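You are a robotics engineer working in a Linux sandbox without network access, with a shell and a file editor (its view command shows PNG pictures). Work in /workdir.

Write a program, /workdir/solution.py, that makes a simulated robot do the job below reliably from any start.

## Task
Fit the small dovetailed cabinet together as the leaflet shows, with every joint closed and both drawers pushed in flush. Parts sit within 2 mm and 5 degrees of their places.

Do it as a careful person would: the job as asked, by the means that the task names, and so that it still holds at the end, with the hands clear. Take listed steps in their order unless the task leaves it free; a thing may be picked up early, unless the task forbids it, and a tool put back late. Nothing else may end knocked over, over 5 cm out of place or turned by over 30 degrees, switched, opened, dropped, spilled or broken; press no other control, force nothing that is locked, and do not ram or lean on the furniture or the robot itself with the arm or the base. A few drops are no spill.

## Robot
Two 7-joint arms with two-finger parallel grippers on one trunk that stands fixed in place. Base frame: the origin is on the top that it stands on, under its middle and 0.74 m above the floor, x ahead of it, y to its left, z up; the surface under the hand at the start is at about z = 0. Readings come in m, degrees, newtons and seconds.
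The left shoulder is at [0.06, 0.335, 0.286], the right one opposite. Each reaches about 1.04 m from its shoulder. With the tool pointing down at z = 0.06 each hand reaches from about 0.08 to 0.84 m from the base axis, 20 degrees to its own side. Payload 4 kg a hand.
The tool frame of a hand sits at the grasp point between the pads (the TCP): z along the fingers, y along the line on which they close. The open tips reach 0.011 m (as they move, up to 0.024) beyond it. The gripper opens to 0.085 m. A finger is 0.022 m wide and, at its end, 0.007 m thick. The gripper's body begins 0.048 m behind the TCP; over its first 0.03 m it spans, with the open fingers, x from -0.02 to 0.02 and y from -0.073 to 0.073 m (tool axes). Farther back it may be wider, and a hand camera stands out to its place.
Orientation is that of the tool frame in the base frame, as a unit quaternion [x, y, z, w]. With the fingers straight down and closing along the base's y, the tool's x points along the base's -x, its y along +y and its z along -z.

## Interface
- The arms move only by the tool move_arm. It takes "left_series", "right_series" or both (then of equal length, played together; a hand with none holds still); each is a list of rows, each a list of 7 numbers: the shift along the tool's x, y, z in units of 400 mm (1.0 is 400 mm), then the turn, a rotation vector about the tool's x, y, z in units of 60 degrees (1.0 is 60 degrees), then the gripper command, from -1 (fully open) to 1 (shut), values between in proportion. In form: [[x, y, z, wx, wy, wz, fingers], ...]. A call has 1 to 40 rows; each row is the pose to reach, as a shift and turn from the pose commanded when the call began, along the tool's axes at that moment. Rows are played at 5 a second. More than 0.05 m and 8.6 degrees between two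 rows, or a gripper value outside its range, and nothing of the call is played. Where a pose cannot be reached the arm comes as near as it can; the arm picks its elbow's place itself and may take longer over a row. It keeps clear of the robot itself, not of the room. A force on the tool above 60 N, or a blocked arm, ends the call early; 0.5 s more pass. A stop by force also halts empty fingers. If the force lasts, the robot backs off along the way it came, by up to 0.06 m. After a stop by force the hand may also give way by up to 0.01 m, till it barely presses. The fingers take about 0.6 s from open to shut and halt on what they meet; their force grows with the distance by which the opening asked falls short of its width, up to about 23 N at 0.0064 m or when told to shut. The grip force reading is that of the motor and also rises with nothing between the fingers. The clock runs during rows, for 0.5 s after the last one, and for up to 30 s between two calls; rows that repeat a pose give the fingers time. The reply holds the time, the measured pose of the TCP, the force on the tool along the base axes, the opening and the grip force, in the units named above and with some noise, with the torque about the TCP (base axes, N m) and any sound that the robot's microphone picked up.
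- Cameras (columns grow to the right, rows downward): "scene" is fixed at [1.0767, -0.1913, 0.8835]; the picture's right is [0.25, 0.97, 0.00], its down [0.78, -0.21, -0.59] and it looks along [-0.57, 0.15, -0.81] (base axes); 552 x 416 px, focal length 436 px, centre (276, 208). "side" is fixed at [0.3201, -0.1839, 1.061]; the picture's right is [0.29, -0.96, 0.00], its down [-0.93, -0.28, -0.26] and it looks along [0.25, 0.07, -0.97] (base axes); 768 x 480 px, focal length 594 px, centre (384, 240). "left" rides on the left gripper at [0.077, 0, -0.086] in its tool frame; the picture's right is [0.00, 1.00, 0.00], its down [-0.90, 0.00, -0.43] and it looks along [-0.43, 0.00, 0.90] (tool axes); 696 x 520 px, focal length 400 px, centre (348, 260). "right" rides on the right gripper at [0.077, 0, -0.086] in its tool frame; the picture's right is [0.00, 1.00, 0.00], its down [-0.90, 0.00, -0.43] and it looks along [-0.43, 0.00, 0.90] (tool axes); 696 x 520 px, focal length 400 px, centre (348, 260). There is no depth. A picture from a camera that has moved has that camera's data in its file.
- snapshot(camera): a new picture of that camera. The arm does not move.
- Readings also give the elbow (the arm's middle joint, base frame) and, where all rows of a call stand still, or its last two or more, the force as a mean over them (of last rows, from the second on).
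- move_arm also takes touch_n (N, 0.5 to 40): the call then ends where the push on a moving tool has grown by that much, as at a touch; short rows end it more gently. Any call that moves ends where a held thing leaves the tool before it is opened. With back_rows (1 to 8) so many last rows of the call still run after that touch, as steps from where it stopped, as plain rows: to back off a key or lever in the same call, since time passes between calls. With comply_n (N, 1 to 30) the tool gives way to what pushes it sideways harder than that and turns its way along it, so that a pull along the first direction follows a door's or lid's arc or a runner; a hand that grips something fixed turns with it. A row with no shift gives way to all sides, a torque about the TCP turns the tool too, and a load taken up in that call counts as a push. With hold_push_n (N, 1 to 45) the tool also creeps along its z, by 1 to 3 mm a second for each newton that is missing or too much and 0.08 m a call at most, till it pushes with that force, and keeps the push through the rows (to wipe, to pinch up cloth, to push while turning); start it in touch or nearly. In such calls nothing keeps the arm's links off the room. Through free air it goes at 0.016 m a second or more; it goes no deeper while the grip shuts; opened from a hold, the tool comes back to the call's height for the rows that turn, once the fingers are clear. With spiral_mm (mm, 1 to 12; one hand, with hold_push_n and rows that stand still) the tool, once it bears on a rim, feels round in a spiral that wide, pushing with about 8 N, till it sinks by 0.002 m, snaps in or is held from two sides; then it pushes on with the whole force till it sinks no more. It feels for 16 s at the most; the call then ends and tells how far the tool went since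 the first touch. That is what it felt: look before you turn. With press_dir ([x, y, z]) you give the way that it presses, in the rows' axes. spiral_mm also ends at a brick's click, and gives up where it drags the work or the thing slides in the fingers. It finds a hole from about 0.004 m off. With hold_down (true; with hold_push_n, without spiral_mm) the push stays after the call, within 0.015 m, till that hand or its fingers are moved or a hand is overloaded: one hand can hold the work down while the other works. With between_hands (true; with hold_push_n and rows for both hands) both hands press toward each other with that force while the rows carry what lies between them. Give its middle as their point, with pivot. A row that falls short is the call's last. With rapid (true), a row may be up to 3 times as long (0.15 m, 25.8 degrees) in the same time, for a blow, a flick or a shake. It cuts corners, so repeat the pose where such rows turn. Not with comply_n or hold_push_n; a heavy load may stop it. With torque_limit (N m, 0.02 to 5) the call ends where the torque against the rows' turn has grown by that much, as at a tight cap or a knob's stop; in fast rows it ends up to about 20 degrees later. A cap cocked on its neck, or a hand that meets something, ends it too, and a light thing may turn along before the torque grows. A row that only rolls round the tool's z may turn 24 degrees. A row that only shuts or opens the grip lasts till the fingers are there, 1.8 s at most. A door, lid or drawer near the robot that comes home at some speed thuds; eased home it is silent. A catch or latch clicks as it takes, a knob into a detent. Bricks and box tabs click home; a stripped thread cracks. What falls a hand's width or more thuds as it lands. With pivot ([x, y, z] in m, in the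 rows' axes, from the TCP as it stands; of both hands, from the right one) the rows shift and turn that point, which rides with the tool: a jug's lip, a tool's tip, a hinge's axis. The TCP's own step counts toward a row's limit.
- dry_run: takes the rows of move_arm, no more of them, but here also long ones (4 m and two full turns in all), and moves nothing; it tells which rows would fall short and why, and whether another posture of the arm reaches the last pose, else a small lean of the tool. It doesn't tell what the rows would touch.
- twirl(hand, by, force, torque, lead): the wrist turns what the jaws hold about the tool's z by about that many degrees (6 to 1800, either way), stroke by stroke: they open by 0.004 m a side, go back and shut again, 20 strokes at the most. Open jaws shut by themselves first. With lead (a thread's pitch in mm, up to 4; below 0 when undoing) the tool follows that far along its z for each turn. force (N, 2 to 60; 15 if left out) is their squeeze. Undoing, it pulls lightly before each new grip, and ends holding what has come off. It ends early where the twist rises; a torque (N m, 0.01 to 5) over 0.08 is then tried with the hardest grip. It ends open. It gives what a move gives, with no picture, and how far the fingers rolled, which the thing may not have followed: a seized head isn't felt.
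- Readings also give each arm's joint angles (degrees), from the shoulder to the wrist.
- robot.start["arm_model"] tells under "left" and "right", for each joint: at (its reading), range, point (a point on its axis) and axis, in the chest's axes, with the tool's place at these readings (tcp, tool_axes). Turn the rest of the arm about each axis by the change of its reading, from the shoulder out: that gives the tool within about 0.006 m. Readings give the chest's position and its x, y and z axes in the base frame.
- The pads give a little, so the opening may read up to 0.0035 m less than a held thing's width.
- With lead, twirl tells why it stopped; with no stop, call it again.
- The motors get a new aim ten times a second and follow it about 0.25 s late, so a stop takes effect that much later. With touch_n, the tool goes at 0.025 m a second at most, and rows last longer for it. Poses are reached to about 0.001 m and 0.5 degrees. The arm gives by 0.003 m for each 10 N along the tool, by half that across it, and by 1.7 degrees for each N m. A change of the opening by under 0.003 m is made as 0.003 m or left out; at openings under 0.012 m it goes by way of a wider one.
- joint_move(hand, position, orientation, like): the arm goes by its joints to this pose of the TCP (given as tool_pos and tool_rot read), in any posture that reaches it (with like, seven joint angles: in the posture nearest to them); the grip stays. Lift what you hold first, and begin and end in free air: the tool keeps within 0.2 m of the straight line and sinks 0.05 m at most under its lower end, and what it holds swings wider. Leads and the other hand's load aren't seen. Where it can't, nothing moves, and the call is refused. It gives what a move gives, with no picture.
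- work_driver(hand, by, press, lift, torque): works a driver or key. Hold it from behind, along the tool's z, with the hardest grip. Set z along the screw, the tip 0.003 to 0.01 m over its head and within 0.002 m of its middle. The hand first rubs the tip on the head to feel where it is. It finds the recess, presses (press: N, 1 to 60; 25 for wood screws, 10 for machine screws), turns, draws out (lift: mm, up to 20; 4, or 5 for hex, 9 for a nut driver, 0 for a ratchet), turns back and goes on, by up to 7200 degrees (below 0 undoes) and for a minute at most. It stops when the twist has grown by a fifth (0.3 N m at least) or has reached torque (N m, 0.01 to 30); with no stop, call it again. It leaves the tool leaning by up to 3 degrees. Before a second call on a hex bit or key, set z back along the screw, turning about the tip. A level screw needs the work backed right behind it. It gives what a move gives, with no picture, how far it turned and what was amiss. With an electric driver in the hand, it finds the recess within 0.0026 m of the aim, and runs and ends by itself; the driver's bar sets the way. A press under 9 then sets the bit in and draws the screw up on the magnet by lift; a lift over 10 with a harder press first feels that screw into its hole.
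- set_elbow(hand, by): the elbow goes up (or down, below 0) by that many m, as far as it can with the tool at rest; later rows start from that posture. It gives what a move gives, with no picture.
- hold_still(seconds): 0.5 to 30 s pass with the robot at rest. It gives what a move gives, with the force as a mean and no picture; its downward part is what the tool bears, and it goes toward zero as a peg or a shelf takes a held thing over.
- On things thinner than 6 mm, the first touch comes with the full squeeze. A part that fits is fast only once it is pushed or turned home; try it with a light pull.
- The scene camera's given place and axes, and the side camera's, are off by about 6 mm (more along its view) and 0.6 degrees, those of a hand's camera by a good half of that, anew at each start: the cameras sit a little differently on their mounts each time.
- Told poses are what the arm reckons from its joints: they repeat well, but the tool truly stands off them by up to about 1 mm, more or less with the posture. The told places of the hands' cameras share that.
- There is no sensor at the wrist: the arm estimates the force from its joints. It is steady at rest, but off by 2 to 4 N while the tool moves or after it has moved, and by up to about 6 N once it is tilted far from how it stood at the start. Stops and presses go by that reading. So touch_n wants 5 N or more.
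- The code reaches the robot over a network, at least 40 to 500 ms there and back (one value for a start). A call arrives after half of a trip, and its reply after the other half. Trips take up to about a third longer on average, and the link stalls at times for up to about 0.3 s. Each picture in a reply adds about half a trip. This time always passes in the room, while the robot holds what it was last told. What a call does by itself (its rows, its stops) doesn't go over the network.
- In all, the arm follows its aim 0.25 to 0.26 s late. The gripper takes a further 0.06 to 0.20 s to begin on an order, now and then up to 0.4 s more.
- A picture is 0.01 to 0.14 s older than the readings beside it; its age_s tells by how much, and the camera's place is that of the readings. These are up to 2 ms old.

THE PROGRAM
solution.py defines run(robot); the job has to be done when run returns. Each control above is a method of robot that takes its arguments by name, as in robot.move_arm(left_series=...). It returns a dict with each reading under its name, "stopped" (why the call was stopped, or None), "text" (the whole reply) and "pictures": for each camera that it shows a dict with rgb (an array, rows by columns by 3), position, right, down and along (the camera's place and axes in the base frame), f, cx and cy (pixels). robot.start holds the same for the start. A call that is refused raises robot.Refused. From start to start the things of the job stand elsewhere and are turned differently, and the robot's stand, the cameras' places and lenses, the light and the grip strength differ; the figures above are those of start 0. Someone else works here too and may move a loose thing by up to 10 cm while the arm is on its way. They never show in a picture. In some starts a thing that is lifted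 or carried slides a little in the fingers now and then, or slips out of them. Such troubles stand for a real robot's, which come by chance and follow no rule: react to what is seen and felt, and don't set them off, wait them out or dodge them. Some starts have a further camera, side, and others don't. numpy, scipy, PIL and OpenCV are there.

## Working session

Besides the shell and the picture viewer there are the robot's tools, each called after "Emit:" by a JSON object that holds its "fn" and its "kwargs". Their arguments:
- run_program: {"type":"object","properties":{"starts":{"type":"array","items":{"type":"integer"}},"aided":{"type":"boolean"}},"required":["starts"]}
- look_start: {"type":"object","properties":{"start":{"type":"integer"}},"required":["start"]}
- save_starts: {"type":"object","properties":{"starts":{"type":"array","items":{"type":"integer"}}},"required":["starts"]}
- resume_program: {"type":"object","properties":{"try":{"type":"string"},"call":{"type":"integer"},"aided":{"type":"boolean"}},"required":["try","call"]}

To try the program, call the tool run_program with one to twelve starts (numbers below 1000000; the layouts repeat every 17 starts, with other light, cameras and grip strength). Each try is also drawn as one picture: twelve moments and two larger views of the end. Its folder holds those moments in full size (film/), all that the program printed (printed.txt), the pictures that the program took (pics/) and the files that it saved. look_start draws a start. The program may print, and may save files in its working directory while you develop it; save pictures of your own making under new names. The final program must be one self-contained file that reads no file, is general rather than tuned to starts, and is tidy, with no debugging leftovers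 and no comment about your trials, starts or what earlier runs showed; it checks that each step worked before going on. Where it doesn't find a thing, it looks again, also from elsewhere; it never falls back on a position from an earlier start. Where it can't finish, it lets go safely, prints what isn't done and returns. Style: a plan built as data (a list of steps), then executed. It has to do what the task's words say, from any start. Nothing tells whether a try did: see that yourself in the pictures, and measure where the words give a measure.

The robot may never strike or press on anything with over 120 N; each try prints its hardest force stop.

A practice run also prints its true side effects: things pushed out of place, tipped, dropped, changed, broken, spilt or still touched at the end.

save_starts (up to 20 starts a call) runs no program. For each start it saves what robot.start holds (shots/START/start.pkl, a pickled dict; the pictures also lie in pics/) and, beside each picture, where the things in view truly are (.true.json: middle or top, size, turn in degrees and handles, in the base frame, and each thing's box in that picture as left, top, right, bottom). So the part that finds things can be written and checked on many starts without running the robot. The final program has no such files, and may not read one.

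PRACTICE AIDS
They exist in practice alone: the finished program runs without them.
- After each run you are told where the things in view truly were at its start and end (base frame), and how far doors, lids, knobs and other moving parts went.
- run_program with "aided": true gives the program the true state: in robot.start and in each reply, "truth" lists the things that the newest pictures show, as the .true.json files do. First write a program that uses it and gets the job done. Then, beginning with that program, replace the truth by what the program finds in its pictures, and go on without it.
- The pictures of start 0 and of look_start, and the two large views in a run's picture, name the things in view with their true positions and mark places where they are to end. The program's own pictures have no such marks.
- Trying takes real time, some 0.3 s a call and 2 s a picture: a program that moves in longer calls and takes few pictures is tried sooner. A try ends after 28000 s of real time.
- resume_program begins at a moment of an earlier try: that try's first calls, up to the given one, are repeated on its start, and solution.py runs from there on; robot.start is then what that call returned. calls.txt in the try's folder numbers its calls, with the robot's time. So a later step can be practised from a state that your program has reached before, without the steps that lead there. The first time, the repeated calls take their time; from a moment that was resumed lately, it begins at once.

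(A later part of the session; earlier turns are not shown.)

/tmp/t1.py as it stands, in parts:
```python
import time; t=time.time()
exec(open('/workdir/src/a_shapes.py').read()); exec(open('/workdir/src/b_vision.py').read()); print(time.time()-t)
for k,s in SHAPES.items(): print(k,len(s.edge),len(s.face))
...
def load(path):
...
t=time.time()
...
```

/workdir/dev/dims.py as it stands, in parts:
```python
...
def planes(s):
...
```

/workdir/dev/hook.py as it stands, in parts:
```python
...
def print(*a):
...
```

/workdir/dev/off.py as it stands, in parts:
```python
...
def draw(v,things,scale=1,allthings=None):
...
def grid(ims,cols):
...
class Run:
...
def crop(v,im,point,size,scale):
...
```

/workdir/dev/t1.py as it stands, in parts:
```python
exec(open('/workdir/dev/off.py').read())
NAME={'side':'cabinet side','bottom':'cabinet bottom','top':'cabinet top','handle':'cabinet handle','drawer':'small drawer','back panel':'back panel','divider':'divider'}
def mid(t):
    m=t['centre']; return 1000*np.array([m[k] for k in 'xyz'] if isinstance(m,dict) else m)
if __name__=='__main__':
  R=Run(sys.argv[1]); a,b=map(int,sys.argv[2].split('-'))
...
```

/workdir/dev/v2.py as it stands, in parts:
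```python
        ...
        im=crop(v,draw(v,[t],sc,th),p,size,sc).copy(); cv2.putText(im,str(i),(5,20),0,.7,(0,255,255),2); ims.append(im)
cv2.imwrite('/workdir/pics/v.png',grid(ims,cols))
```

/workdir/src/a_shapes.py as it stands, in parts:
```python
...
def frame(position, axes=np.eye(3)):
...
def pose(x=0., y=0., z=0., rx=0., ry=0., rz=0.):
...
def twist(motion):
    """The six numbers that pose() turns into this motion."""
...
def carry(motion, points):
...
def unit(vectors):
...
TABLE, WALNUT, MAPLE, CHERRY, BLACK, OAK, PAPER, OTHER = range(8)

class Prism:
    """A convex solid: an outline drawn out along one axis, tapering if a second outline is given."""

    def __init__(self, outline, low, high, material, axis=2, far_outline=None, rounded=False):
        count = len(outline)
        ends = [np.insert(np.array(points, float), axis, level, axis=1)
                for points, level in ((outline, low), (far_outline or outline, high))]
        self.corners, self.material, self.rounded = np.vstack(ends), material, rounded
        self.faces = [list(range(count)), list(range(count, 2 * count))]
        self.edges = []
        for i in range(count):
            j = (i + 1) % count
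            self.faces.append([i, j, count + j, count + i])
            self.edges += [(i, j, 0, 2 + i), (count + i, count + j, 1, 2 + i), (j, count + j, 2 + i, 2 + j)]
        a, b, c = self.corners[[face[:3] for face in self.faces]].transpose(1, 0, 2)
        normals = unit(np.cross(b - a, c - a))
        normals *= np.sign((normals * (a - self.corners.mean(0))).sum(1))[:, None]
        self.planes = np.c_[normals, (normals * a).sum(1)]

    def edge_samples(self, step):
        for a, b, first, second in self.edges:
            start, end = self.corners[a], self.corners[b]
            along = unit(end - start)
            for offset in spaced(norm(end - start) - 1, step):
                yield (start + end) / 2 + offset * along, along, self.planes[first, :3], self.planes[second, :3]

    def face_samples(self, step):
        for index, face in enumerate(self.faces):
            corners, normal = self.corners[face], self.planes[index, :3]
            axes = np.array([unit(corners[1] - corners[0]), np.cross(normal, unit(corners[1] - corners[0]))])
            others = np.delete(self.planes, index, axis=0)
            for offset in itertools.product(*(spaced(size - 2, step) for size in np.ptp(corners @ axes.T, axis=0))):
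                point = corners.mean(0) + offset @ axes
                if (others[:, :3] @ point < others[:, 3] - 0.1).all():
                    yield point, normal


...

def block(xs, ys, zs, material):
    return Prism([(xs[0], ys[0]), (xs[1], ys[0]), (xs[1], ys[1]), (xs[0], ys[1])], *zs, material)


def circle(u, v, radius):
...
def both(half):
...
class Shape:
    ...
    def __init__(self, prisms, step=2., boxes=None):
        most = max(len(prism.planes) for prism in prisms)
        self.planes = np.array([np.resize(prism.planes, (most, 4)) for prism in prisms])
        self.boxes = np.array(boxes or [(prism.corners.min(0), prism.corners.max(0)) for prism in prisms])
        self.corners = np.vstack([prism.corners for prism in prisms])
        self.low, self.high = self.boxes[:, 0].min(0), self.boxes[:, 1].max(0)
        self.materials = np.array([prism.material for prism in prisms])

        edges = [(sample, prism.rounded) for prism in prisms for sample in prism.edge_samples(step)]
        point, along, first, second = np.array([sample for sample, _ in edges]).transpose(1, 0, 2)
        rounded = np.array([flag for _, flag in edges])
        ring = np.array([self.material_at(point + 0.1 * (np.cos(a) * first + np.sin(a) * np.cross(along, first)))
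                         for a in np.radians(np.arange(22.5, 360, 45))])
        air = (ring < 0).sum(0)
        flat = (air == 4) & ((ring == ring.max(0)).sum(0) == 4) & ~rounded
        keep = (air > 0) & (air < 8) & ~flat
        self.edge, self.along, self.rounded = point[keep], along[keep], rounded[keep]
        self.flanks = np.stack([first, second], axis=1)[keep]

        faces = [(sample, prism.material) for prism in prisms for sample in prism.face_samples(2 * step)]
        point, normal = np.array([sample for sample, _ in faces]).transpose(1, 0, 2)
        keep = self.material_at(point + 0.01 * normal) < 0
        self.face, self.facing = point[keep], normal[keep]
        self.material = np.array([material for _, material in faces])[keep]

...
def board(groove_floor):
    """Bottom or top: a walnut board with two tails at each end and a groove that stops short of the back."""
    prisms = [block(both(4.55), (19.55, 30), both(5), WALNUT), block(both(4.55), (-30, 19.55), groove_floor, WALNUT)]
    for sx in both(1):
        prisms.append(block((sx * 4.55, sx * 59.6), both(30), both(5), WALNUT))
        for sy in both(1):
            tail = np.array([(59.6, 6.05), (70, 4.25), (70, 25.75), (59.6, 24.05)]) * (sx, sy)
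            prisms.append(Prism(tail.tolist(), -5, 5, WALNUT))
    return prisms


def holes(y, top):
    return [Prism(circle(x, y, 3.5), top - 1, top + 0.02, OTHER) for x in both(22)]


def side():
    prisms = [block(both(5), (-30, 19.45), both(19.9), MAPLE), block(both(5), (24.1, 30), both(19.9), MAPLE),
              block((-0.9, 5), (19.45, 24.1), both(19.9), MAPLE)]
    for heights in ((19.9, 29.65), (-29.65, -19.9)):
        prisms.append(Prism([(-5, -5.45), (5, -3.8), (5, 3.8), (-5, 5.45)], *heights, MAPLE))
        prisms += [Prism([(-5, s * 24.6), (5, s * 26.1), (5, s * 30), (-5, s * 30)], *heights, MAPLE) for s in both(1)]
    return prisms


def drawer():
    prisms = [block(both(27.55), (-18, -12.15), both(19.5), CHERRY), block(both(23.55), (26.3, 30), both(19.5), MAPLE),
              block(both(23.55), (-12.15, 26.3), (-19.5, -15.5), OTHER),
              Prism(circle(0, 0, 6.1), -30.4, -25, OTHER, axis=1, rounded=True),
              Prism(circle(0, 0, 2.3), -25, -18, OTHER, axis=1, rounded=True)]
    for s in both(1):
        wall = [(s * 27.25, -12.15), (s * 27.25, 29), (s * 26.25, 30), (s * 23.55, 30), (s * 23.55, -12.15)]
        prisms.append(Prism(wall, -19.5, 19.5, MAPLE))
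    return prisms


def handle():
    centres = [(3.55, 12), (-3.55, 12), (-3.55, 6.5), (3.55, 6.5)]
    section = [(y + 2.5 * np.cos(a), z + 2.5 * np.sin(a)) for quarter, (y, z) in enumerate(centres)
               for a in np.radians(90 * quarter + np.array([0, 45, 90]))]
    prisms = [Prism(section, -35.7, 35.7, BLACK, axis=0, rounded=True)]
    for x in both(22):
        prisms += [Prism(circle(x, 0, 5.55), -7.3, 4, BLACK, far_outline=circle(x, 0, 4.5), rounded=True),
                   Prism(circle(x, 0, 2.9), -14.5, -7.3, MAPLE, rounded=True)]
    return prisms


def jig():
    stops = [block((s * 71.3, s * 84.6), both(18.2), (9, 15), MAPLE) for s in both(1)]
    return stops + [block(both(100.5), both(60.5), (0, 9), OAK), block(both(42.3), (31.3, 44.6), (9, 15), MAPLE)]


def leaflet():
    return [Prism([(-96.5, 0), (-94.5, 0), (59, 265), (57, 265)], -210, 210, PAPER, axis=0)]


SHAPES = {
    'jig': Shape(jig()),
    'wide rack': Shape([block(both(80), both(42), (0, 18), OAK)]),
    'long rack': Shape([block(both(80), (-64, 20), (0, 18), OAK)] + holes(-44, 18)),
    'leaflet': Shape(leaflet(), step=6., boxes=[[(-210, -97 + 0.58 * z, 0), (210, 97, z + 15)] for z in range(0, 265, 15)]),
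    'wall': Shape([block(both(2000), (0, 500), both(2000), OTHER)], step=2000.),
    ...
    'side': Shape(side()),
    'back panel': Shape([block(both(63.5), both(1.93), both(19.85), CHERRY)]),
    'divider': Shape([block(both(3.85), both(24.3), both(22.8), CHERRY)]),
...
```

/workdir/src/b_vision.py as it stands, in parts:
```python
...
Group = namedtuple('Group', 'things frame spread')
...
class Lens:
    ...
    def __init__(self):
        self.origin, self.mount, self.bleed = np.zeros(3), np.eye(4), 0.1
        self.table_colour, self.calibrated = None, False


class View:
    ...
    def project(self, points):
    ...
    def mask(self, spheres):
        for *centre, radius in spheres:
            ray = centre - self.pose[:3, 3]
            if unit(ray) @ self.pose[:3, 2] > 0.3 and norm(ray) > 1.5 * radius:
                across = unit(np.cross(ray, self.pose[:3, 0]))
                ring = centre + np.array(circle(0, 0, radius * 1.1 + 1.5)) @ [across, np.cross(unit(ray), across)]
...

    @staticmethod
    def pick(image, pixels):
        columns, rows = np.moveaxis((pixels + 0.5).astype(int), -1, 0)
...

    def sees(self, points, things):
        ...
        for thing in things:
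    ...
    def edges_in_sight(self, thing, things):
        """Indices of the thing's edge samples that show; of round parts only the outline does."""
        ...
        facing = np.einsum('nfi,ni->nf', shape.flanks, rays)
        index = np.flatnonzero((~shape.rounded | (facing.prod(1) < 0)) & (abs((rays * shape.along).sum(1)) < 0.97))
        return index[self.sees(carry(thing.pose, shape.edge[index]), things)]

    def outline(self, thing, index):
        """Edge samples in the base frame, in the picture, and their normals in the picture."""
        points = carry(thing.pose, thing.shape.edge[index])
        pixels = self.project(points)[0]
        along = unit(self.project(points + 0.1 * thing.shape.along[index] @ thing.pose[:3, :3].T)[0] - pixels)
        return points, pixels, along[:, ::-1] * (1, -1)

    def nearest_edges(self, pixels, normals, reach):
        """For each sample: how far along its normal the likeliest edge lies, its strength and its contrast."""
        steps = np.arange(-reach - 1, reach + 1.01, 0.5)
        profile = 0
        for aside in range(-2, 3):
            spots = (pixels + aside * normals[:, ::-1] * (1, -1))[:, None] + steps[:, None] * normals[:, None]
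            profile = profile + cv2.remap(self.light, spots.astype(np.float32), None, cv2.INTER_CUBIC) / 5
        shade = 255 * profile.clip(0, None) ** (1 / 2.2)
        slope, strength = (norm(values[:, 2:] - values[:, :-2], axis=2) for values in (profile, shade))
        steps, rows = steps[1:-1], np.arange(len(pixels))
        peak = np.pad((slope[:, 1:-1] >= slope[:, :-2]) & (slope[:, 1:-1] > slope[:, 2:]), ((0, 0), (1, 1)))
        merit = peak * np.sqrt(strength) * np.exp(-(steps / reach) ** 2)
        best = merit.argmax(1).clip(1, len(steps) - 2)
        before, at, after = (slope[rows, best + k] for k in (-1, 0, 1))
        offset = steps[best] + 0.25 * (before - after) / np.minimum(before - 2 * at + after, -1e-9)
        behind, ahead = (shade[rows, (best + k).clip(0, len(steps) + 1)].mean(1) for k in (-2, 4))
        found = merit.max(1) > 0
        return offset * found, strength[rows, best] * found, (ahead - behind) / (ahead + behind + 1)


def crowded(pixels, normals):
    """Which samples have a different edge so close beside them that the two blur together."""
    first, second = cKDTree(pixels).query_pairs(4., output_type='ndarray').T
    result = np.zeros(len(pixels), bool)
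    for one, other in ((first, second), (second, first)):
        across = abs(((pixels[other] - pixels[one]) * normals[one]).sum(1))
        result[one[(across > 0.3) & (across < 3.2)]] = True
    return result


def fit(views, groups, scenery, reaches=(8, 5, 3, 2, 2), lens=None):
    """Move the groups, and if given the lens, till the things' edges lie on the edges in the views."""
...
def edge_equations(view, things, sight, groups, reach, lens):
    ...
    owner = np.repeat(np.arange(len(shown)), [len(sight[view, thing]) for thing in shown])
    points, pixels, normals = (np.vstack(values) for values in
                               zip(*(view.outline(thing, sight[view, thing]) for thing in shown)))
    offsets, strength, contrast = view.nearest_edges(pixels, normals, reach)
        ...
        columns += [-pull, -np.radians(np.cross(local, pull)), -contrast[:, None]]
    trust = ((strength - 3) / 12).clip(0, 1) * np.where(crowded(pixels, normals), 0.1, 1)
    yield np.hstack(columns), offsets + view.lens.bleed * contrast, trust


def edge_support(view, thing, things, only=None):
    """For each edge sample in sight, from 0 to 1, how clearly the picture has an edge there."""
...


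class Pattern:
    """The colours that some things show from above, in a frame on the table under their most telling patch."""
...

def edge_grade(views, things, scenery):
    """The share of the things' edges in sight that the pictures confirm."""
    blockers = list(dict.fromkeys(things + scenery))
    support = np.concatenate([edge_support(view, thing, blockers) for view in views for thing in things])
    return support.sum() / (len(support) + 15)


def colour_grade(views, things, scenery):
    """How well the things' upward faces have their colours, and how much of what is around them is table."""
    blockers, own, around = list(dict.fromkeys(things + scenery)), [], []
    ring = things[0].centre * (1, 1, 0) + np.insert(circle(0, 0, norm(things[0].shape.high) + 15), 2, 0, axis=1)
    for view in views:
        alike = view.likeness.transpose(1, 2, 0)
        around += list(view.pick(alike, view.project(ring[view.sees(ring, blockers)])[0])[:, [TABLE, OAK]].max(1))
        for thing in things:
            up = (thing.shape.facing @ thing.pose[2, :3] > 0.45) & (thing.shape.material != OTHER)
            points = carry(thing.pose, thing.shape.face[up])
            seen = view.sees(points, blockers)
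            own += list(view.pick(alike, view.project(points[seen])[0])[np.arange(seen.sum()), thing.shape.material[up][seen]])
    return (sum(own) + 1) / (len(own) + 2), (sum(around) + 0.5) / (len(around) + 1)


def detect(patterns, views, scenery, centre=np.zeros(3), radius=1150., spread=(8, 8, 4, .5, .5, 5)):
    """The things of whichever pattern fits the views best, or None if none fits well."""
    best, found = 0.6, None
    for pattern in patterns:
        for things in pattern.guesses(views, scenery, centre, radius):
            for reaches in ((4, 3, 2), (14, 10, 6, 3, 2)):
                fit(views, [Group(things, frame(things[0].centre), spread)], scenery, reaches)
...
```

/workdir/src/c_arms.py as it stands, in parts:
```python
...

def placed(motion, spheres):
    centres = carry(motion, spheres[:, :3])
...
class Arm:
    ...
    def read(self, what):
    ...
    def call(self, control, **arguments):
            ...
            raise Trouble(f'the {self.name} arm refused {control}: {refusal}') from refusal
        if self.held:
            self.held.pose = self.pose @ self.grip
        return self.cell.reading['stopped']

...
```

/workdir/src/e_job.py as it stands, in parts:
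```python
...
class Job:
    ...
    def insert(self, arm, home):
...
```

```bash
cd /workdir && python3 - <<'EOF'
p='/workdir/src/a_shapes.py'; s=open(p).read()
old=s[s.index("class Prism:"):s.index("    def face_samples(self, step):")]
new='''class Prism:
    """A convex solid through some outlines, each given with its level along one axis."""

    def __init__(self, sections, material, axis=2, rounded=False):
        count, bands = len(sections[0][1]), len(sections) - 1
        self.corners = np.vstack([np.insert(np.array(outline, float), axis, level, axis=1) for level, outline in sections])
        self.material, self.rounded, self.faces, self.edges = material, rounded, [], []
        for base, i in itertools.product(range(0, bands * count, count), range(count)):
            a, b = base + i, base + (i + 1) % count
            self.faces.append([a, b, b + count, a + count])
            self.edges += [(a, b, a, a - count if base else -2), (b, b + count, a, b)]
        self.edges += [(a + count, b + count, a, -1) for a, b, *_ in self.faces[-count:]]
        self.faces += [list(range(count)), list(range(-count, 0))]
        a, b, c = self.corners[[face[:3] for face in self.faces]].transpose(1, 0, 2)
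        normals = unit(np.cross(b - a, c - a))
        normals *= np.sign((normals * (a - self.corners.mean(0))).sum(1))[:, None]
        self.planes = np.c_[normals, (normals * a).sum(1)]

    def edge_samples(self, step):
        """For each sample its place, the stretch of edge that it stands for, and the normals on either side."""
        for number, (a, b, first, second) in enumerate(self.edges):
            start, whole = self.corners[a], self.corners[b] - self.corners[a]
            count = int(max(norm(whole) / step + 1, 0 if self.rounded else min(norm(whole), 4)))
            for share in (np.arange(count) + 0.5) / count:
                yield (start + share * whole, whole / count, self.planes[first, :3], self.planes[second, :3]), number

'''
s=s.replace(old,new)
s=s.replace("""def block(xs, ys, zs, material):
    return Prism([(xs[0], ys[0]), (xs[1], ys[0]), (xs[1], ys[1]), (xs[0], ys[1])], *zs, material)""","""def drawn_out(outline, levels, material, **options):
    return Prism([(level, outline) for level in levels], material, **options)


def block(xs, ys, zs, material):
    return drawn_out([(xs[0], ys[0]), (xs[1], ys[0]), (xs[1], ys[1]), (xs[0], ys[1])], zs, material)""")
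old=s[s.index("        edges = [(sample, prism.rounded)"):s.index("        ring = np.array([self.material_at")]
new='''        edges = [(sample, number * len(prisms) + index, prism.rounded)
                 for index, prism in enumerate(prisms) for sample, number in prism.edge_samples(step)]
        samples, line, rounded = (np.array(values) for values in zip(*edges))
        point, stretch, first, second = samples.transpose(1, 0, 2)
        along = unit(stretch)
'''
s=s.replace(old,new)
s=s.replace("self.edge, self.along, self.rounded = point[keep], along[keep], rounded[keep]","self.edge, self.stretch, self.line, self.rounded = point[keep], stretch[keep], line[keep], rounded[keep]")
s=s.replace("Prism(tail.tolist(), -5, 5, WALNUT)","drawn_out(tail, both(5), WALNUT)")
s=s.replace("Prism(circle(x, y, 3.5), top - 1, top + 0.02, OTHER)","drawn_out(circle(x, y, 3.5), (top - 1, top + 0.02), OTHER)")
s=s.replace("Prism([(-5, -5.45), (5, -3.8), (5, 3.8), (-5, 5.45)], *heights, MAPLE)","drawn_out([(-5, -5.45), (5, -3.8), (5, 3.8), (-5, 5.45)], heights, MAPLE)")
s=s.replace("Prism([(-5, s * 24.6), (5, s * 26.1), (5, s * 30), (-5, s * 30)], *heights, MAPLE)","drawn_out([(-5, s * 24.6), (5, s * 26.1), (5, s * 30), (-5, s * 30)], heights, MAPLE)")
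s=s.replace("Prism(circle(0, 0, 6.1), -30.4, -25, OTHER,","drawn_out(circle(0, 0, 6.1), (-30.4, -25), OTHER,").replace("Prism(circle(0, 0, 2.3), -25, -18, OTHER,","drawn_out(circle(0, 0, 2.3), (-25, -18), OTHER,")
s=s.replace("Prism(wall, -19.5, 19.5, MAPLE)","drawn_out(wall, both(19.5), MAPLE)")
s=s.replace("Prism([(-96.5, 0), (-94.5, 0), (59, 265), (57, 265)], -210, 210, PAPER, axis=0)","drawn_out([(-96.5, 0), (-94.5, 0), (59, 265), (57, 265)], both(210), PAPER, axis=0)")
old=s[s.index("def handle():"):s.index("def jig():")]
new='''def handle():
    def section(radius):
        centres = [(3, 11.5), (-3, 11.5), (-3, 7.5), (3, 7.5)]
        return [(y + radius * np.cos(a), z + radius * np.sin(a)) for quarter, (y, z) in enumerate(centres)
                for a in np.radians(90 * quarter + np.array([0, 30, 60, 90]))]

    ends = [(-36, 0.3), (-35.6, 1.5), (-34.5, 2.6), (-33, 3)]
    prisms = [Prism([(x, section(radius)) for x, radius in ends + [(-x, radius) for x, radius in ends[::-1]]],
                    BLACK, axis=0, rounded=True)]
    for x in both(22):
        prisms += [Prism([(-7.3, circle(x, 0, 5.55)), (4.5, circle(x, 0, 4.5))], BLACK, rounded=True),
                   drawn_out(circle(x, 0, 2.9), (-14.5, -7.3), MAPLE, rounded=True)]
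    return prisms


'''
s=s.replace(old,new)
open(p,'w').write(s)

p='/workdir/src/b_vision.py'; s=open(p).read()
s=s.replace("(abs((rays * shape.along).sum(1)) < 0.97))","(abs((rays * unit(shape.stretch)).sum(1)) < 0.97))")
old=s[s.index("    def outline(self, thing, index):"):s.index("    def nearest_edges(self")]
new='''    def outline(self, thing, index):
        """Edge samples in the base frame and in the picture, their normals there, and their weights.

        A long edge counts for no more than a short one, since it is off as a whole if it is off at all.
        """
        points, line = carry(thing.pose, thing.shape.edge[index]), thing.shape.line[index]
        pixels = self.project(points)[0]
        stretch = self.project(points + thing.shape.stretch[index] @ thing.pose[:3, :3].T)[0] - pixels
        lengths = norm(stretch, axis=1)
        return points, pixels, unit(stretch)[:, ::-1] * (1, -1), lengths / np.bincount(line, lengths)[line].clip(20, None)

    @functools.cached_property
    def ridges(self):
        """For eight directions a picture of how near each pixel is to a clear edge with that normal, from 0 to 1."""
        shade = cv2.GaussianBlur(255 * self.rgb, (0, 0), 1)
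        across, down, result = cv2.Sobel(shade, -1, 1, 0) / 8, cv2.Sobel(shade, -1, 0, 1) / 8, []
        for angle in np.arange(8) * np.pi / 8:
            normal, along = (norm(across * np.cos(a) + down * np.sin(a), axis=2) for a in (angle, angle + np.pi / 2))
            clear = ((normal - 1.5 * along - 2) / 5).clip(0, 1).astype(np.float32)
            result.append(cv2.GaussianBlur(cv2.dilate(clear, np.ones((5, 5))), (0, 0), 2.5))
        return np.array(result)

    def rough_match(self, shape, poses):
        """For many poses of a shape at once, roughly what share of its edges the picture has."""
        index = np.random.default_rng(0).permutation(len(shape.edge))
        index = index[np.bincount(shape.line)[shape.line[index]] * np.linspace(0, 1, len(index)) < 3]
        edge, stretch, flanks = shape.edge[index], shape.stretch[index], shape.flanks[index]
        eyes = (inv(poses) @ self.pose)[:, :3, 3]
        facing = np.einsum('nfi,pi->pnf', flanks, eyes) > (flanks * edge[:, None]).sum(2)
        pixels, ends = (self.project(carry(poses, points))[0] for points in (edge, edge + stretch))
        seen = np.where(shape.rounded[index], facing.sum(2) == 1, facing.any(2)) & (self.pick(self.free, pixels) > 0)
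        turn = np.round(np.arctan2(*np.moveaxis((ends - pixels) * (-1, 1), -1, 0)) * 8 / np.pi).astype(int) % 8
        columns, rows = np.moveaxis((pixels + 0.5).astype(int).clip(0, np.array(self.free.shape[::-1]) - 1), -1, 0)
        return (seen * self.ridges[turn, rows, columns]).sum(1) / (seen.sum(1) + 0.05 * len(index))

'''
s=s.replace(old,new)
s=s.replace("""        result[one[(across > 0.3) & (across < 3.2)]] = True""","""        result[one[(across > 0.3) & (across < 3.2) & (abs((normals[one] * normals[other]).sum(1)) > 0.7)]] = True""")
s=s.replace("""    points, pixels, normals = (np.vstack(values) for values in
                               zip(*(view.outline(thing, sight[view, thing]) for thing in shown)))""","""    points, pixels, normals, weights = (np.concatenate(values) for values in
                                        zip(*(view.outline(thing, sight[view, thing]) for thing in shown)))""")
s=s.replace("trust = ((strength - 3) / 12).clip(0, 1) * np.where(crowded(pixels, normals), 0.1, 1)","trust = 12 * weights * ((strength - 3) / 12).clip(0, 1) * np.where(crowded(pixels, normals), 0.1, 1)")
old=s[s.index("def edge_support("):s.index("class Pattern:")]
s=s.replace(old,'')
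old=s[s.index("def edge_grade("):s.index("def colour_grade(")]
new='''def edge_grade(views, things, scenery):
    """The share of the things' edges in sight that the pictures confirm."""
    blockers, confirmed, shown = list(dict.fromkeys(things + scenery)), 0, 0.5
    for view, thing in itertools.product(views, things):
        if len(index := view.edges_in_sight(thing, blockers)):
            _, pixels, normals, weights = view.outline(thing, index)
            offsets, strength, _ = view.nearest_edges(pixels, normals, 2)
            confirmed += weights @ (((strength - 3) / 6).clip(0, 1) * np.exp(-(offsets / 1.2) ** 2))
            shown += weights.sum()
    return confirmed / shown


def hunt(views, thing, poses, spread, scenery, count=8):
    """Put the thing at the one of many poses that the views confirm best once it is fitted; returns that grade."""
    scores = np.concatenate([sum(view.rough_match(thing.shape, batch) for view in views)
                             for batch in np.array_split(poses, len(poses) // 1000 + 1)])
    corners, found = carry(poses, np.array([thing.shape.low, thing.shape.high, thing.shape.low * (1, -1, 1)])), []
    for _ in range(count):
        best = scores.argmax()
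        scores[abs(corners - corners[best]).max((1, 2)) < 3] = 0
        thing.pose = poses[best]
        fit(views, [Group([thing], frame(thing.centre, views[0].hand[:3, :3]), spread)], scenery)
        found.append((edge_grade(views, [thing], scenery), thing.pose))
    grade, thing.pose = max(found, key=lambda entry: entry[0])
    return grade


'''
s=s.replace(old,new)
s=s.replace("self.origin, self.mount, self.bleed = np.zeros(3), np.eye(4), 0.1","self.origin, self.mount, self.bleed = np.zeros(3), np.eye(4), -0.15")
open(p,'w').write(s)
EOF
cat > dev/h1.py <<'EOF'
exec(open('/workdir/dev/off.py').read())
exec(open('/workdir/dev/t1.py').read().split("if __name__")[0].split('\n',1)[1])
print({k:len(s.edge) for k,s in SHAPES.items()})
SL=np.array([pose(x,0,z,0,r) for x in np.arange(-15,15.1,1.5) for z in np.arange(-9,21,1.5) for r in np.arange(-54,55,3)])
for spec in sys.argv[1].split():
    r,idx=spec.split(':'); R=Run(r); 
    for i in map(int,idx.split(',')):
        v,th=R.view(i,'before'); p=[t for t,b in zip(th,R.d[i]['before']) if b[2]][0]; P0=p.pose.copy(); g0=inv(v.hand)@P0
        tr=min([t for t in R.d[i]['truth'] if t['name']==NAME[p.kind]],key=lambda t:norm(mid(t)-p.centre))
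        rep=lambda: 'err %s tilt %.1f/%s d %s'%((p.centre-mid(tr))@v.hand[:3,:3],np.degrees(np.arccos(abs(p.pose[2,2]))),tr['tilt'],twist(inv(v.hand)@p.pose@inv(P0)@v.hand)[[0,2,4]])
        fit([v],[Group([p],v.hand,(.5,.3,.5,.3,.5,.3))],th); a='%s %d %s tight %.2f %s'%(r[-2:],i,p.kind[:4],edge_grade([v],[p],th),rep())
        t0=time.time(); g=hunt([v],p,v.hand@SL@g0,(2,.3,2,.3,3,.3),th); print(a,'| hunt %.2f %s %.1fs'%(g,rep(),time.time()-t0))
EOF
python3 dev/h1.py "012_start4:7,8,19,20,21,22,24,26,32 012_start6:56,57,19,20,40 012_start2:19,20,24,25,32,33,38,55,56"
```

```text
{'jig': 1124, 'wide rack': 536, 'long rack': 560, 'leaflet': 500, 'wall': 48, 'bottom': 720, 'side': 544, 'back panel': 348, 'divider': 208, 'top': 744, 'handle': 1220, 'drawer': 1016}
t4 7 side tight 0.82 err [ 0.13 -0.11 -0.63] tilt 0.4/0 d [-0.3   0.03  0.2 ] | hunt 0.82 err [ 0.13 -0.11 -0.64] tilt 0.5/0 d [-0.3   0.03  0.22] 0.9s
t4 8 side tight 0.83 err [ 0.54 -0.62 -0.24] tilt 0.1/0 d [ 0.02  0.04 -0.14] | hunt 0.84 err [ 0.52 -0.61 -0.22] tilt 0.1/0 d [ 0.    0.06 -0.14] 0.8s
t4 19 back tight 0.78 err [ 0.67 -1.03 -0.17] tilt 0.4/0 d [-0.19 -0.23  0.09] | hunt 0.83 err [ 1.31 -1.02 12.93] tilt 5.3/0 d [-1.57 12.97  5.04] 0.3s
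t4 20 back tight 0.71 err [-0.4  -0.25  1.16] tilt 0.1/1 d [ 0.04 -0.11  0.11] | hunt 0.78 err [-0.67 -0.18 10.67] tilt 2.5/1 d [-1.3   9.39  2.62] 0.3s
t4 21 back tight 0.50 err [-0.98 -0.85  5.45] tilt 0.3/8 d [-0.06 -0.16 -0.07] | hunt 0.78 err [ 8.9  -0.74  0.9 ] tilt 2.2/8 d [10.65 -4.66 -1.96] 0.3s
t4 22 back tight 0.54 err [ 1.44 -0.83  3.96] tilt 1.0/7 d [1.41 0.   0.99] | hunt 0.82 err [ 0.06 -0.92  9.04] tilt 8.1/7 d [-2.88  5.23  8.03] 0.3s
t4 24 back tight 0.71 err [ 0.35 -0.59  2.96] tilt 0.7/4 d [-0.3   0.97  0.7 ] | hunt 0.73 err [10.72 -0.72  7.2 ] tilt 6.6/4 d [7.89 5.45 6.58] 0.3s
t4 26 back tight 0.56 err [ 1.05 -0.72  0.59] tilt 0.6/2 d [-0.3   0.49  0.18] | hunt 0.81 err [-6.76 -0.83 -9.44] tilt 14.7/2 d [ -2.69  -9.32 -15.13] 0.3s
t4 32 divi tight 0.86 err [0.63 0.11 0.26] tilt 0.4/1 d [-0.34  0.33 -0.16] | hunt 0.87 err [0.74 0.11 0.29] tilt 1.2/1 d [ 0.13  0.4  -1.  ] 0.3s
t6 56 draw tight 0.15 err [ 3.4  -0.26 -4.12] tilt 6.1/53 d [-0.28 -0.4  -0.13] | hunt 0.56 err [-0.1  -0.43 -1.58] tilt 52.6/53 d [  6.65  17.52 -46.66] 1.1s
t6 57 draw tight 0.14 err [ 3.99 -0.72 -4.4 ] tilt 5.7/53 d [-0.53 -0.37  0.21] | hunt 0.52 err [ 0.16 -0.63 -1.76] tilt 52.5/53 d [  6.29  17.44 -46.65] 1.0s
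t6 19 back tight 0.50 err [ 0.52  0.25 -0.11] tilt 0.2/0 d [-0.05 -0.01  0.08] | hunt 0.57 err [ 3.37 -0.14  3.02] tilt 8.7/0 d [ 6.29  3.38 -8.61] 0.3s
t6 20 back tight 0.79 err [ 0.79 -0.48 -0.58] tilt 1.3/0 d [ 0.18 -0.05  1.21] | hunt 0.81 err [ 0.84 -0.49 -0.39] tilt 1.5/0 d [0.15 0.14 1.42] 0.3s
t6 40 hand tight 0.62 err [-0.71 -0.5   1.92] tilt 1.1/1 d [ 1.21 -0.68 -1.26] | hunt 0.87 err [-1.51 -0.51  2.59] tilt 3.3/1 d [ 1.5   0.11 -3.52] 1.7s
t2 19 back tight 0.80 err [0.65 0.24 0.16] tilt 0.5/0 d [ 0.1  -0.01  0.24] | hunt 0.80 err [ 2.76  0.33 -5.84] tilt 4.8/0 d [ 4.27 -5.89 -4.87] 0.3s
t2 20 back tight 0.75 err [ 0.6  -0.04 -0.22] tilt 1.3/0 d [ 0.18 -0.04  1.31] | hunt 0.87 err [ 0.9   0.02 -2.06] tilt 1.3/0 d [ 0.45 -1.88  1.37] 0.3sTraceback (most recent call last):
  File "/workdir/dev/h1.py", line 8, in <module>
    v,th=R.view(i,'before'); p=[t for t,b in zip(th,R.d[i]['before']) if b[2]][0]; P0=p.pose.copy(); g0=inv(v.hand)@P0
                               ~~~~~~~~~~~~~~~~~~~~~~~~~~~~~~~~~~~~~~~~~~~~~~~^^^
IndexError: list index out of range
```

```bash
cd /workdir && cat > dev/h2.py <<'EOF'
exec(open('/workdir/dev/off.py').read())
ims=[]
for spec in sys.argv[1].split():
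    r,idx=spec.split(':'); R=Run(r); 
    for i in map(int,idx.split(',')):
        v,th=R.view(i,'before'); p=[t for t in th if t.kind=='back panel'][0]
        q=min([carry(p.pose,np.array([s*63.5,0,0]))[0] for s in (1,-1)],key=lambda p:norm(p-v.pose[:3,3]))
        im=crop(v,draw(v,[p],7,th),q,(172,420),7).copy(); cv2.putText(im,r[-1]+':'+str(i),(5,20),0,.7,(0,255,255),2); ims.append(im)
cv2.imwrite('/workdir/pics/v.png',grid(ims,8))
EOF
python3 dev/h2.py "012_start6:18,19,20,21 012_start2:18,19,20,21"; python3 -c "
import pickle
d=pickle.load(open('/workdir/runs/012_start6/views.pkl','rb'))
print({t['name']:t['size'] for v in d for t in v['truth']})"
```

```text
{'cabinet top': [0.14, 0.06, 0.01], 'cabinet side': [0.01, 0.06, 0.059], 'small drawer': [0.055, 0.062, 0.039], 'divider': [0.008, 0.049, 0.046], 'back panel': [0.127, 0.004, 0.04], 'cabinet handle': [0.072, 0.012, 0.029], 'cabinet bottom': [0.14, 0.06, 0.01], 'leaflet': [0.42, 0.193, 0.265]}
```

View /workdir/pics/v.png

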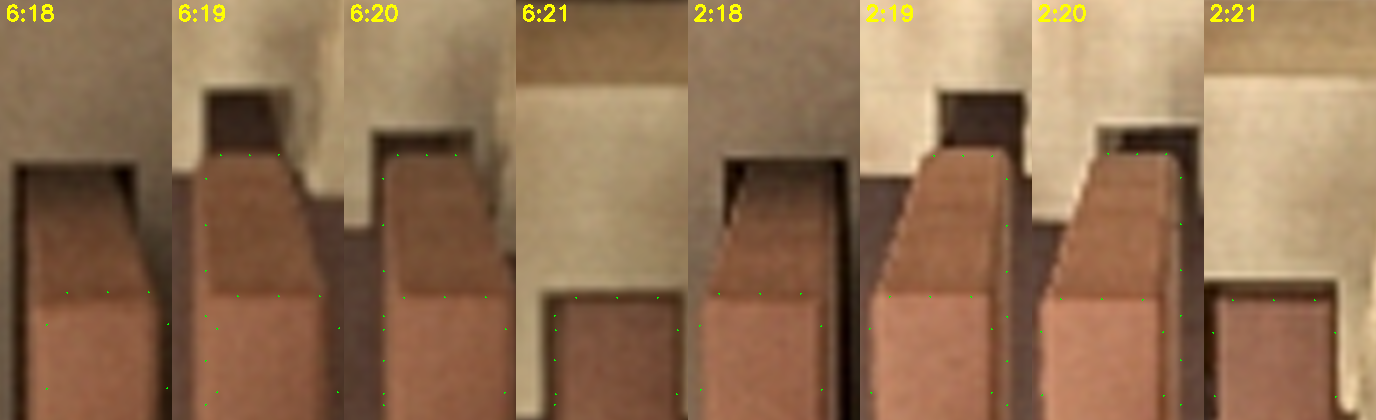

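```bash
cd /workdir && cat > dev/h2.py <<'EOF'
exec(open('/workdir/dev/off.py').read())
ims=[]
for spec in sys.argv[1].split():
    r,idx=spec.split(':'); R=Run(r); 
    for i in map(int,idx.split(',')):
        v,th=R.view(i,'before'); p=[t for t in th if t.kind=='back panel'][0]
        im=cv2.resize((255*v.rgb[:,:,::-1]**.6).astype(np.uint8),None,fx=2.2,fy=2.2,interpolation=cv2.INTER_CUBIC)
        for u in v.project(carry(p.pose,p.shape.corners))[0]: cv2.circle(im,tuple(((u+.5)*2.2).astype(int).tolist()),2,(0,255,0),-1)
        im=im[620:,680:850].copy(); cv2.putText(im,r[-1]+':'+str(i),(5,20),0,.7,(0,255,255),2); ims.append(im)
cv2.imwrite('/workdir/pics/v.png',grid(ims,8))
EOF
python3 dev/h2.py "012_start6:19,20,21 012_start2:19,20 012_start4:19,20,22"
```

```text
(no output)
```

View /workdir/pics/v.png

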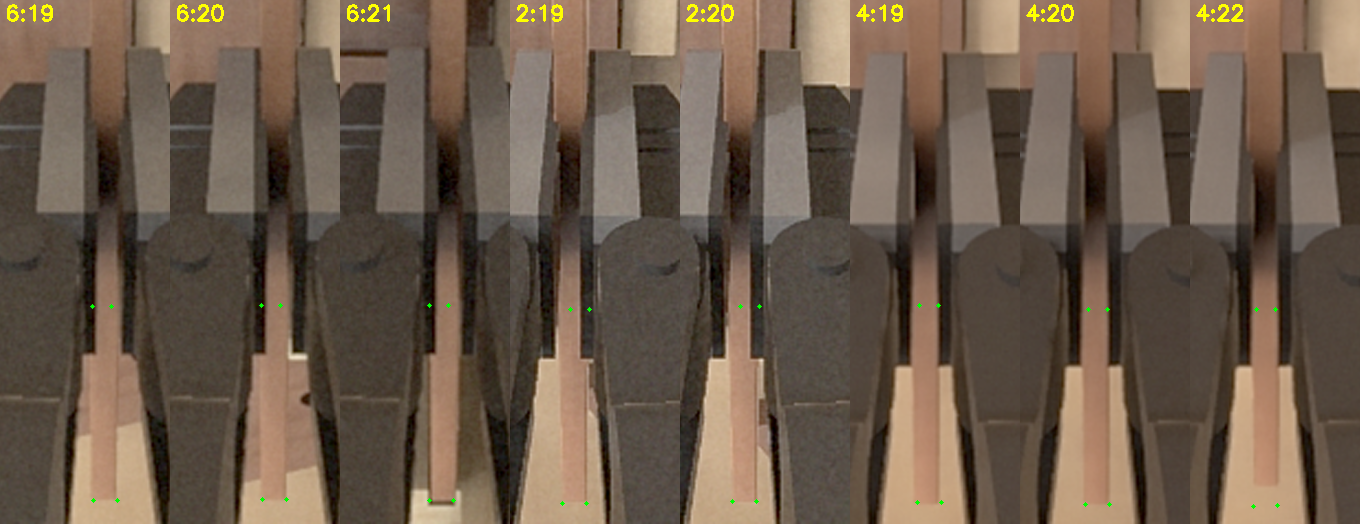

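```bash
cd /workdir && python3 - <<'EOF'
p='/workdir/src/b_vision.py'; s=open(p).read()
s=s.replace("""    @staticmethod
    def pick(image, pixels):""","""    def unmask(self, polygon):
        cv2.fillConvexPoly(self.free[:-4], self.project(polygon)[0].round().astype(np.int32), 1)

    @staticmethod
    def pick(image, pixels):""")
open(p,'w').write(s)
p='/workdir/src/c_arms.py'; s=open(p).read()
s=s.replace("""        if self.held:
            self.held.pose = view.hand @ self.grip
        return view""","""        view.unmask(carry(view.hand, slit(self.width)))
        if self.held:
            self.held.pose = view.hand @ self.grip
        return view""")
s=s.replace("""def placed(motion, spheres):""",'''def slit(width):
    """A strip beyond the hand that its camera sees between the fingers' links, in the tool frame."""
    return np.array([(-30, -1, 5), (-30, 1, 5), (-90, 1, 5), (-90, -1, 5)]) * (1, width / 2 + 1, 1)


def placed(motion, spheres):''')
open(p,'w').write(s)
p='/workdir/src/a_shapes.py'; s=open(p).read()
s=s.replace("both(1.93)","both(1.9)"); open(p,'w').write(s)
EOF
sed -i "s/        tr=min(/        v.unmask(carry(v.hand,slit({'back panel':3.9,'divider':7.7,'handle':12}.get(p.kind,55))))\n        tr=min(/" dev/h1.py
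python3 dev/h1.py "012_start4:19,20,21,22,23,24,25,26,32 012_start6:19,20,21 012_start2:19,20,21,27,28,32,33,34,38,55,56"
```

```text
{'jig': 1124, 'wide rack': 536, 'long rack': 560, 'leaflet': 500, 'wall': 48, 'bottom': 720, 'side': 544, 'back panel': 348, 'divider': 208, 'top': 744, 'handle': 1220, 'drawer': 1016}
t4 19 back tight 0.79 err [ 0.67 -1.05 -0.18] tilt 0.4/0 d [-0.18 -0.24  0.09] | hunt 0.80 err [ 9.88 -1.01 -3.1 ] tilt 2.9/0 d [10.36 -3.14 -3.19] 0.4s
t4 20 back tight 0.72 err [-0.29 -0.18  0.98] tilt 0.1/1 d [ 0.09 -0.29  0.26] | hunt 0.76 err [ 8.07 -0.19 -1.57] tilt 6.7/1 d [11.33 -2.61 -6.51] 0.3s
t4 21 back tight 0.51 err [-0.98 -0.83  5.46] tilt 0.3/8 d [-0.05 -0.15 -0.09] | hunt 0.79 err [ 8.9  -0.72  0.91] tilt 2.2/8 d [10.66 -4.65 -1.96] 0.3s
t4 22 back tight 0.51 err [ 1.44 -0.81  3.96] tilt 1.0/7 d [ 1.42 -0.    0.98] | hunt 0.82 err [ 1.09 -0.79 -0.02] tilt 6.8/7 d [-1.3  -3.89  6.71] 0.3s
t4 23 back tight 0.59 err [-0.43 -0.4   3.35] tilt 0.3/5 d [0.34 0.23 0.32] | hunt 0.79 err [10.23 -0.36 -0.47] tilt 3.4/5 d [12.28 -3.54 -2.93] 0.3s
t4 24 back tight 0.70 err [ 0.35 -0.59  2.93] tilt 0.7/4 d [-0.31  0.93  0.72] | hunt 0.63 err [-2.06 -0.8   4.85] tilt 36.3/4 d [-14.84   7.53  36.27] 0.3s
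t4 25 back tight 0.57 err [ 0.87 -0.9   1.5 ] tilt 0.1/3 d [0.15 0.23 0.42] | hunt 0.73 err [13.37 -0.83 -1.53] tilt 5.4/3 d [14.7  -2.82 -5.09] 0.3s
t4 26 back tight 0.56 err [ 1.15 -0.73  0.5 ] tilt 0.7/2 d [-0.21  0.4   0.22] | hunt 0.74 err [-6.78 -0.78 -9.39] tilt 14.7/2 d [ -2.7   -9.27 -15.13] 0.3s
t4 32 divi tight 0.86 err [0.62 0.06 0.28] tilt 0.4/1 d [-0.35  0.35 -0.16] | hunt 0.87 err [0.73 0.05 0.32] tilt 1.2/1 d [ 0.11  0.43 -1.  ] 0.3s
t6 19 back tight 0.58 err [ 0.52  0.18 -0.1 ] tilt 0.1/0 d [-0.05 -0.    0.08] | hunt 0.62 err [10.47 -0.11 -8.93] tilt 0.8/0 d [10.2  -8.83 -0.67] 0.3s
t6 20 back tight 0.80 err [ 0.13 -0.53 -0.63] tilt 0.4/0 d [ 0.01 -0.1   0.01] | hunt 0.81 err [ 1.06 -0.56 -2.35] tilt 1.4/0 d [ 0.43 -1.82  1.26] 0.3s
t6 21 back tight 0.84 err [ 0.55 -0.47 -0.69] tilt 0.4/1 d [ 0.24 -0.42 -0.57] | hunt 0.76 err [ -3.5   -0.58 -10.92] tilt 16.4/1 d [  2.53  -9.69 -16.6 ] 0.3s
t2 19 back tight 0.82 err [0.65 0.27 0.12] tilt 0.5/0 d [ 0.1  -0.05  0.23] | hunt 0.74 err [ 2.76  0.35 -5.79] tilt 4.8/0 d [ 4.27 -5.84 -4.88] 0.3s
t2 20 back tight 0.84 err [-0.07 -0.05 -0.33] tilt 0.3/0 d [ 0.01 -0.16  0.07] | hunt 0.75 err [ 9.41  0.11 -7.02] tilt 3.3/0 d [10.83 -6.8  -3.26] 0.3s
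t2 21 back tight 0.83 err [ 0.53  0.55 -0.63] tilt 0.7/0 d [ 0.58 -0.45 -0.73] | hunt 0.83 err [ 8.14  0.61 -3.23] tilt 3.3/0 d [ 9.27 -3.   -3.41] 0.3s
t2 27 divi tight 0.75 err [ 0.82 -0.05 -1.46] tilt 0.7/0 d [ 0.59 -1.18 -0.37] | hunt 0.86 err [ 1.32 -0.04 -2.31] tilt 0.8/0 d [ 1.16 -2.01 -0.52] 0.3sTraceback (most recent call last):
  File "/workdir/dev/h1.py", line 8, in <module>
    v,th=R.view(i,'before'); p=[t for t,b in zip(th,R.d[i]['before']) if b[2]][0]; P0=p.pose.copy(); g0=inv(v.hand)@P0
                               ~~~~~~~~~~~~~~~~~~~~~~~~~~~~~~~~~~~~~~~~~~~~~~~^^^
IndexError: list index out of range
```

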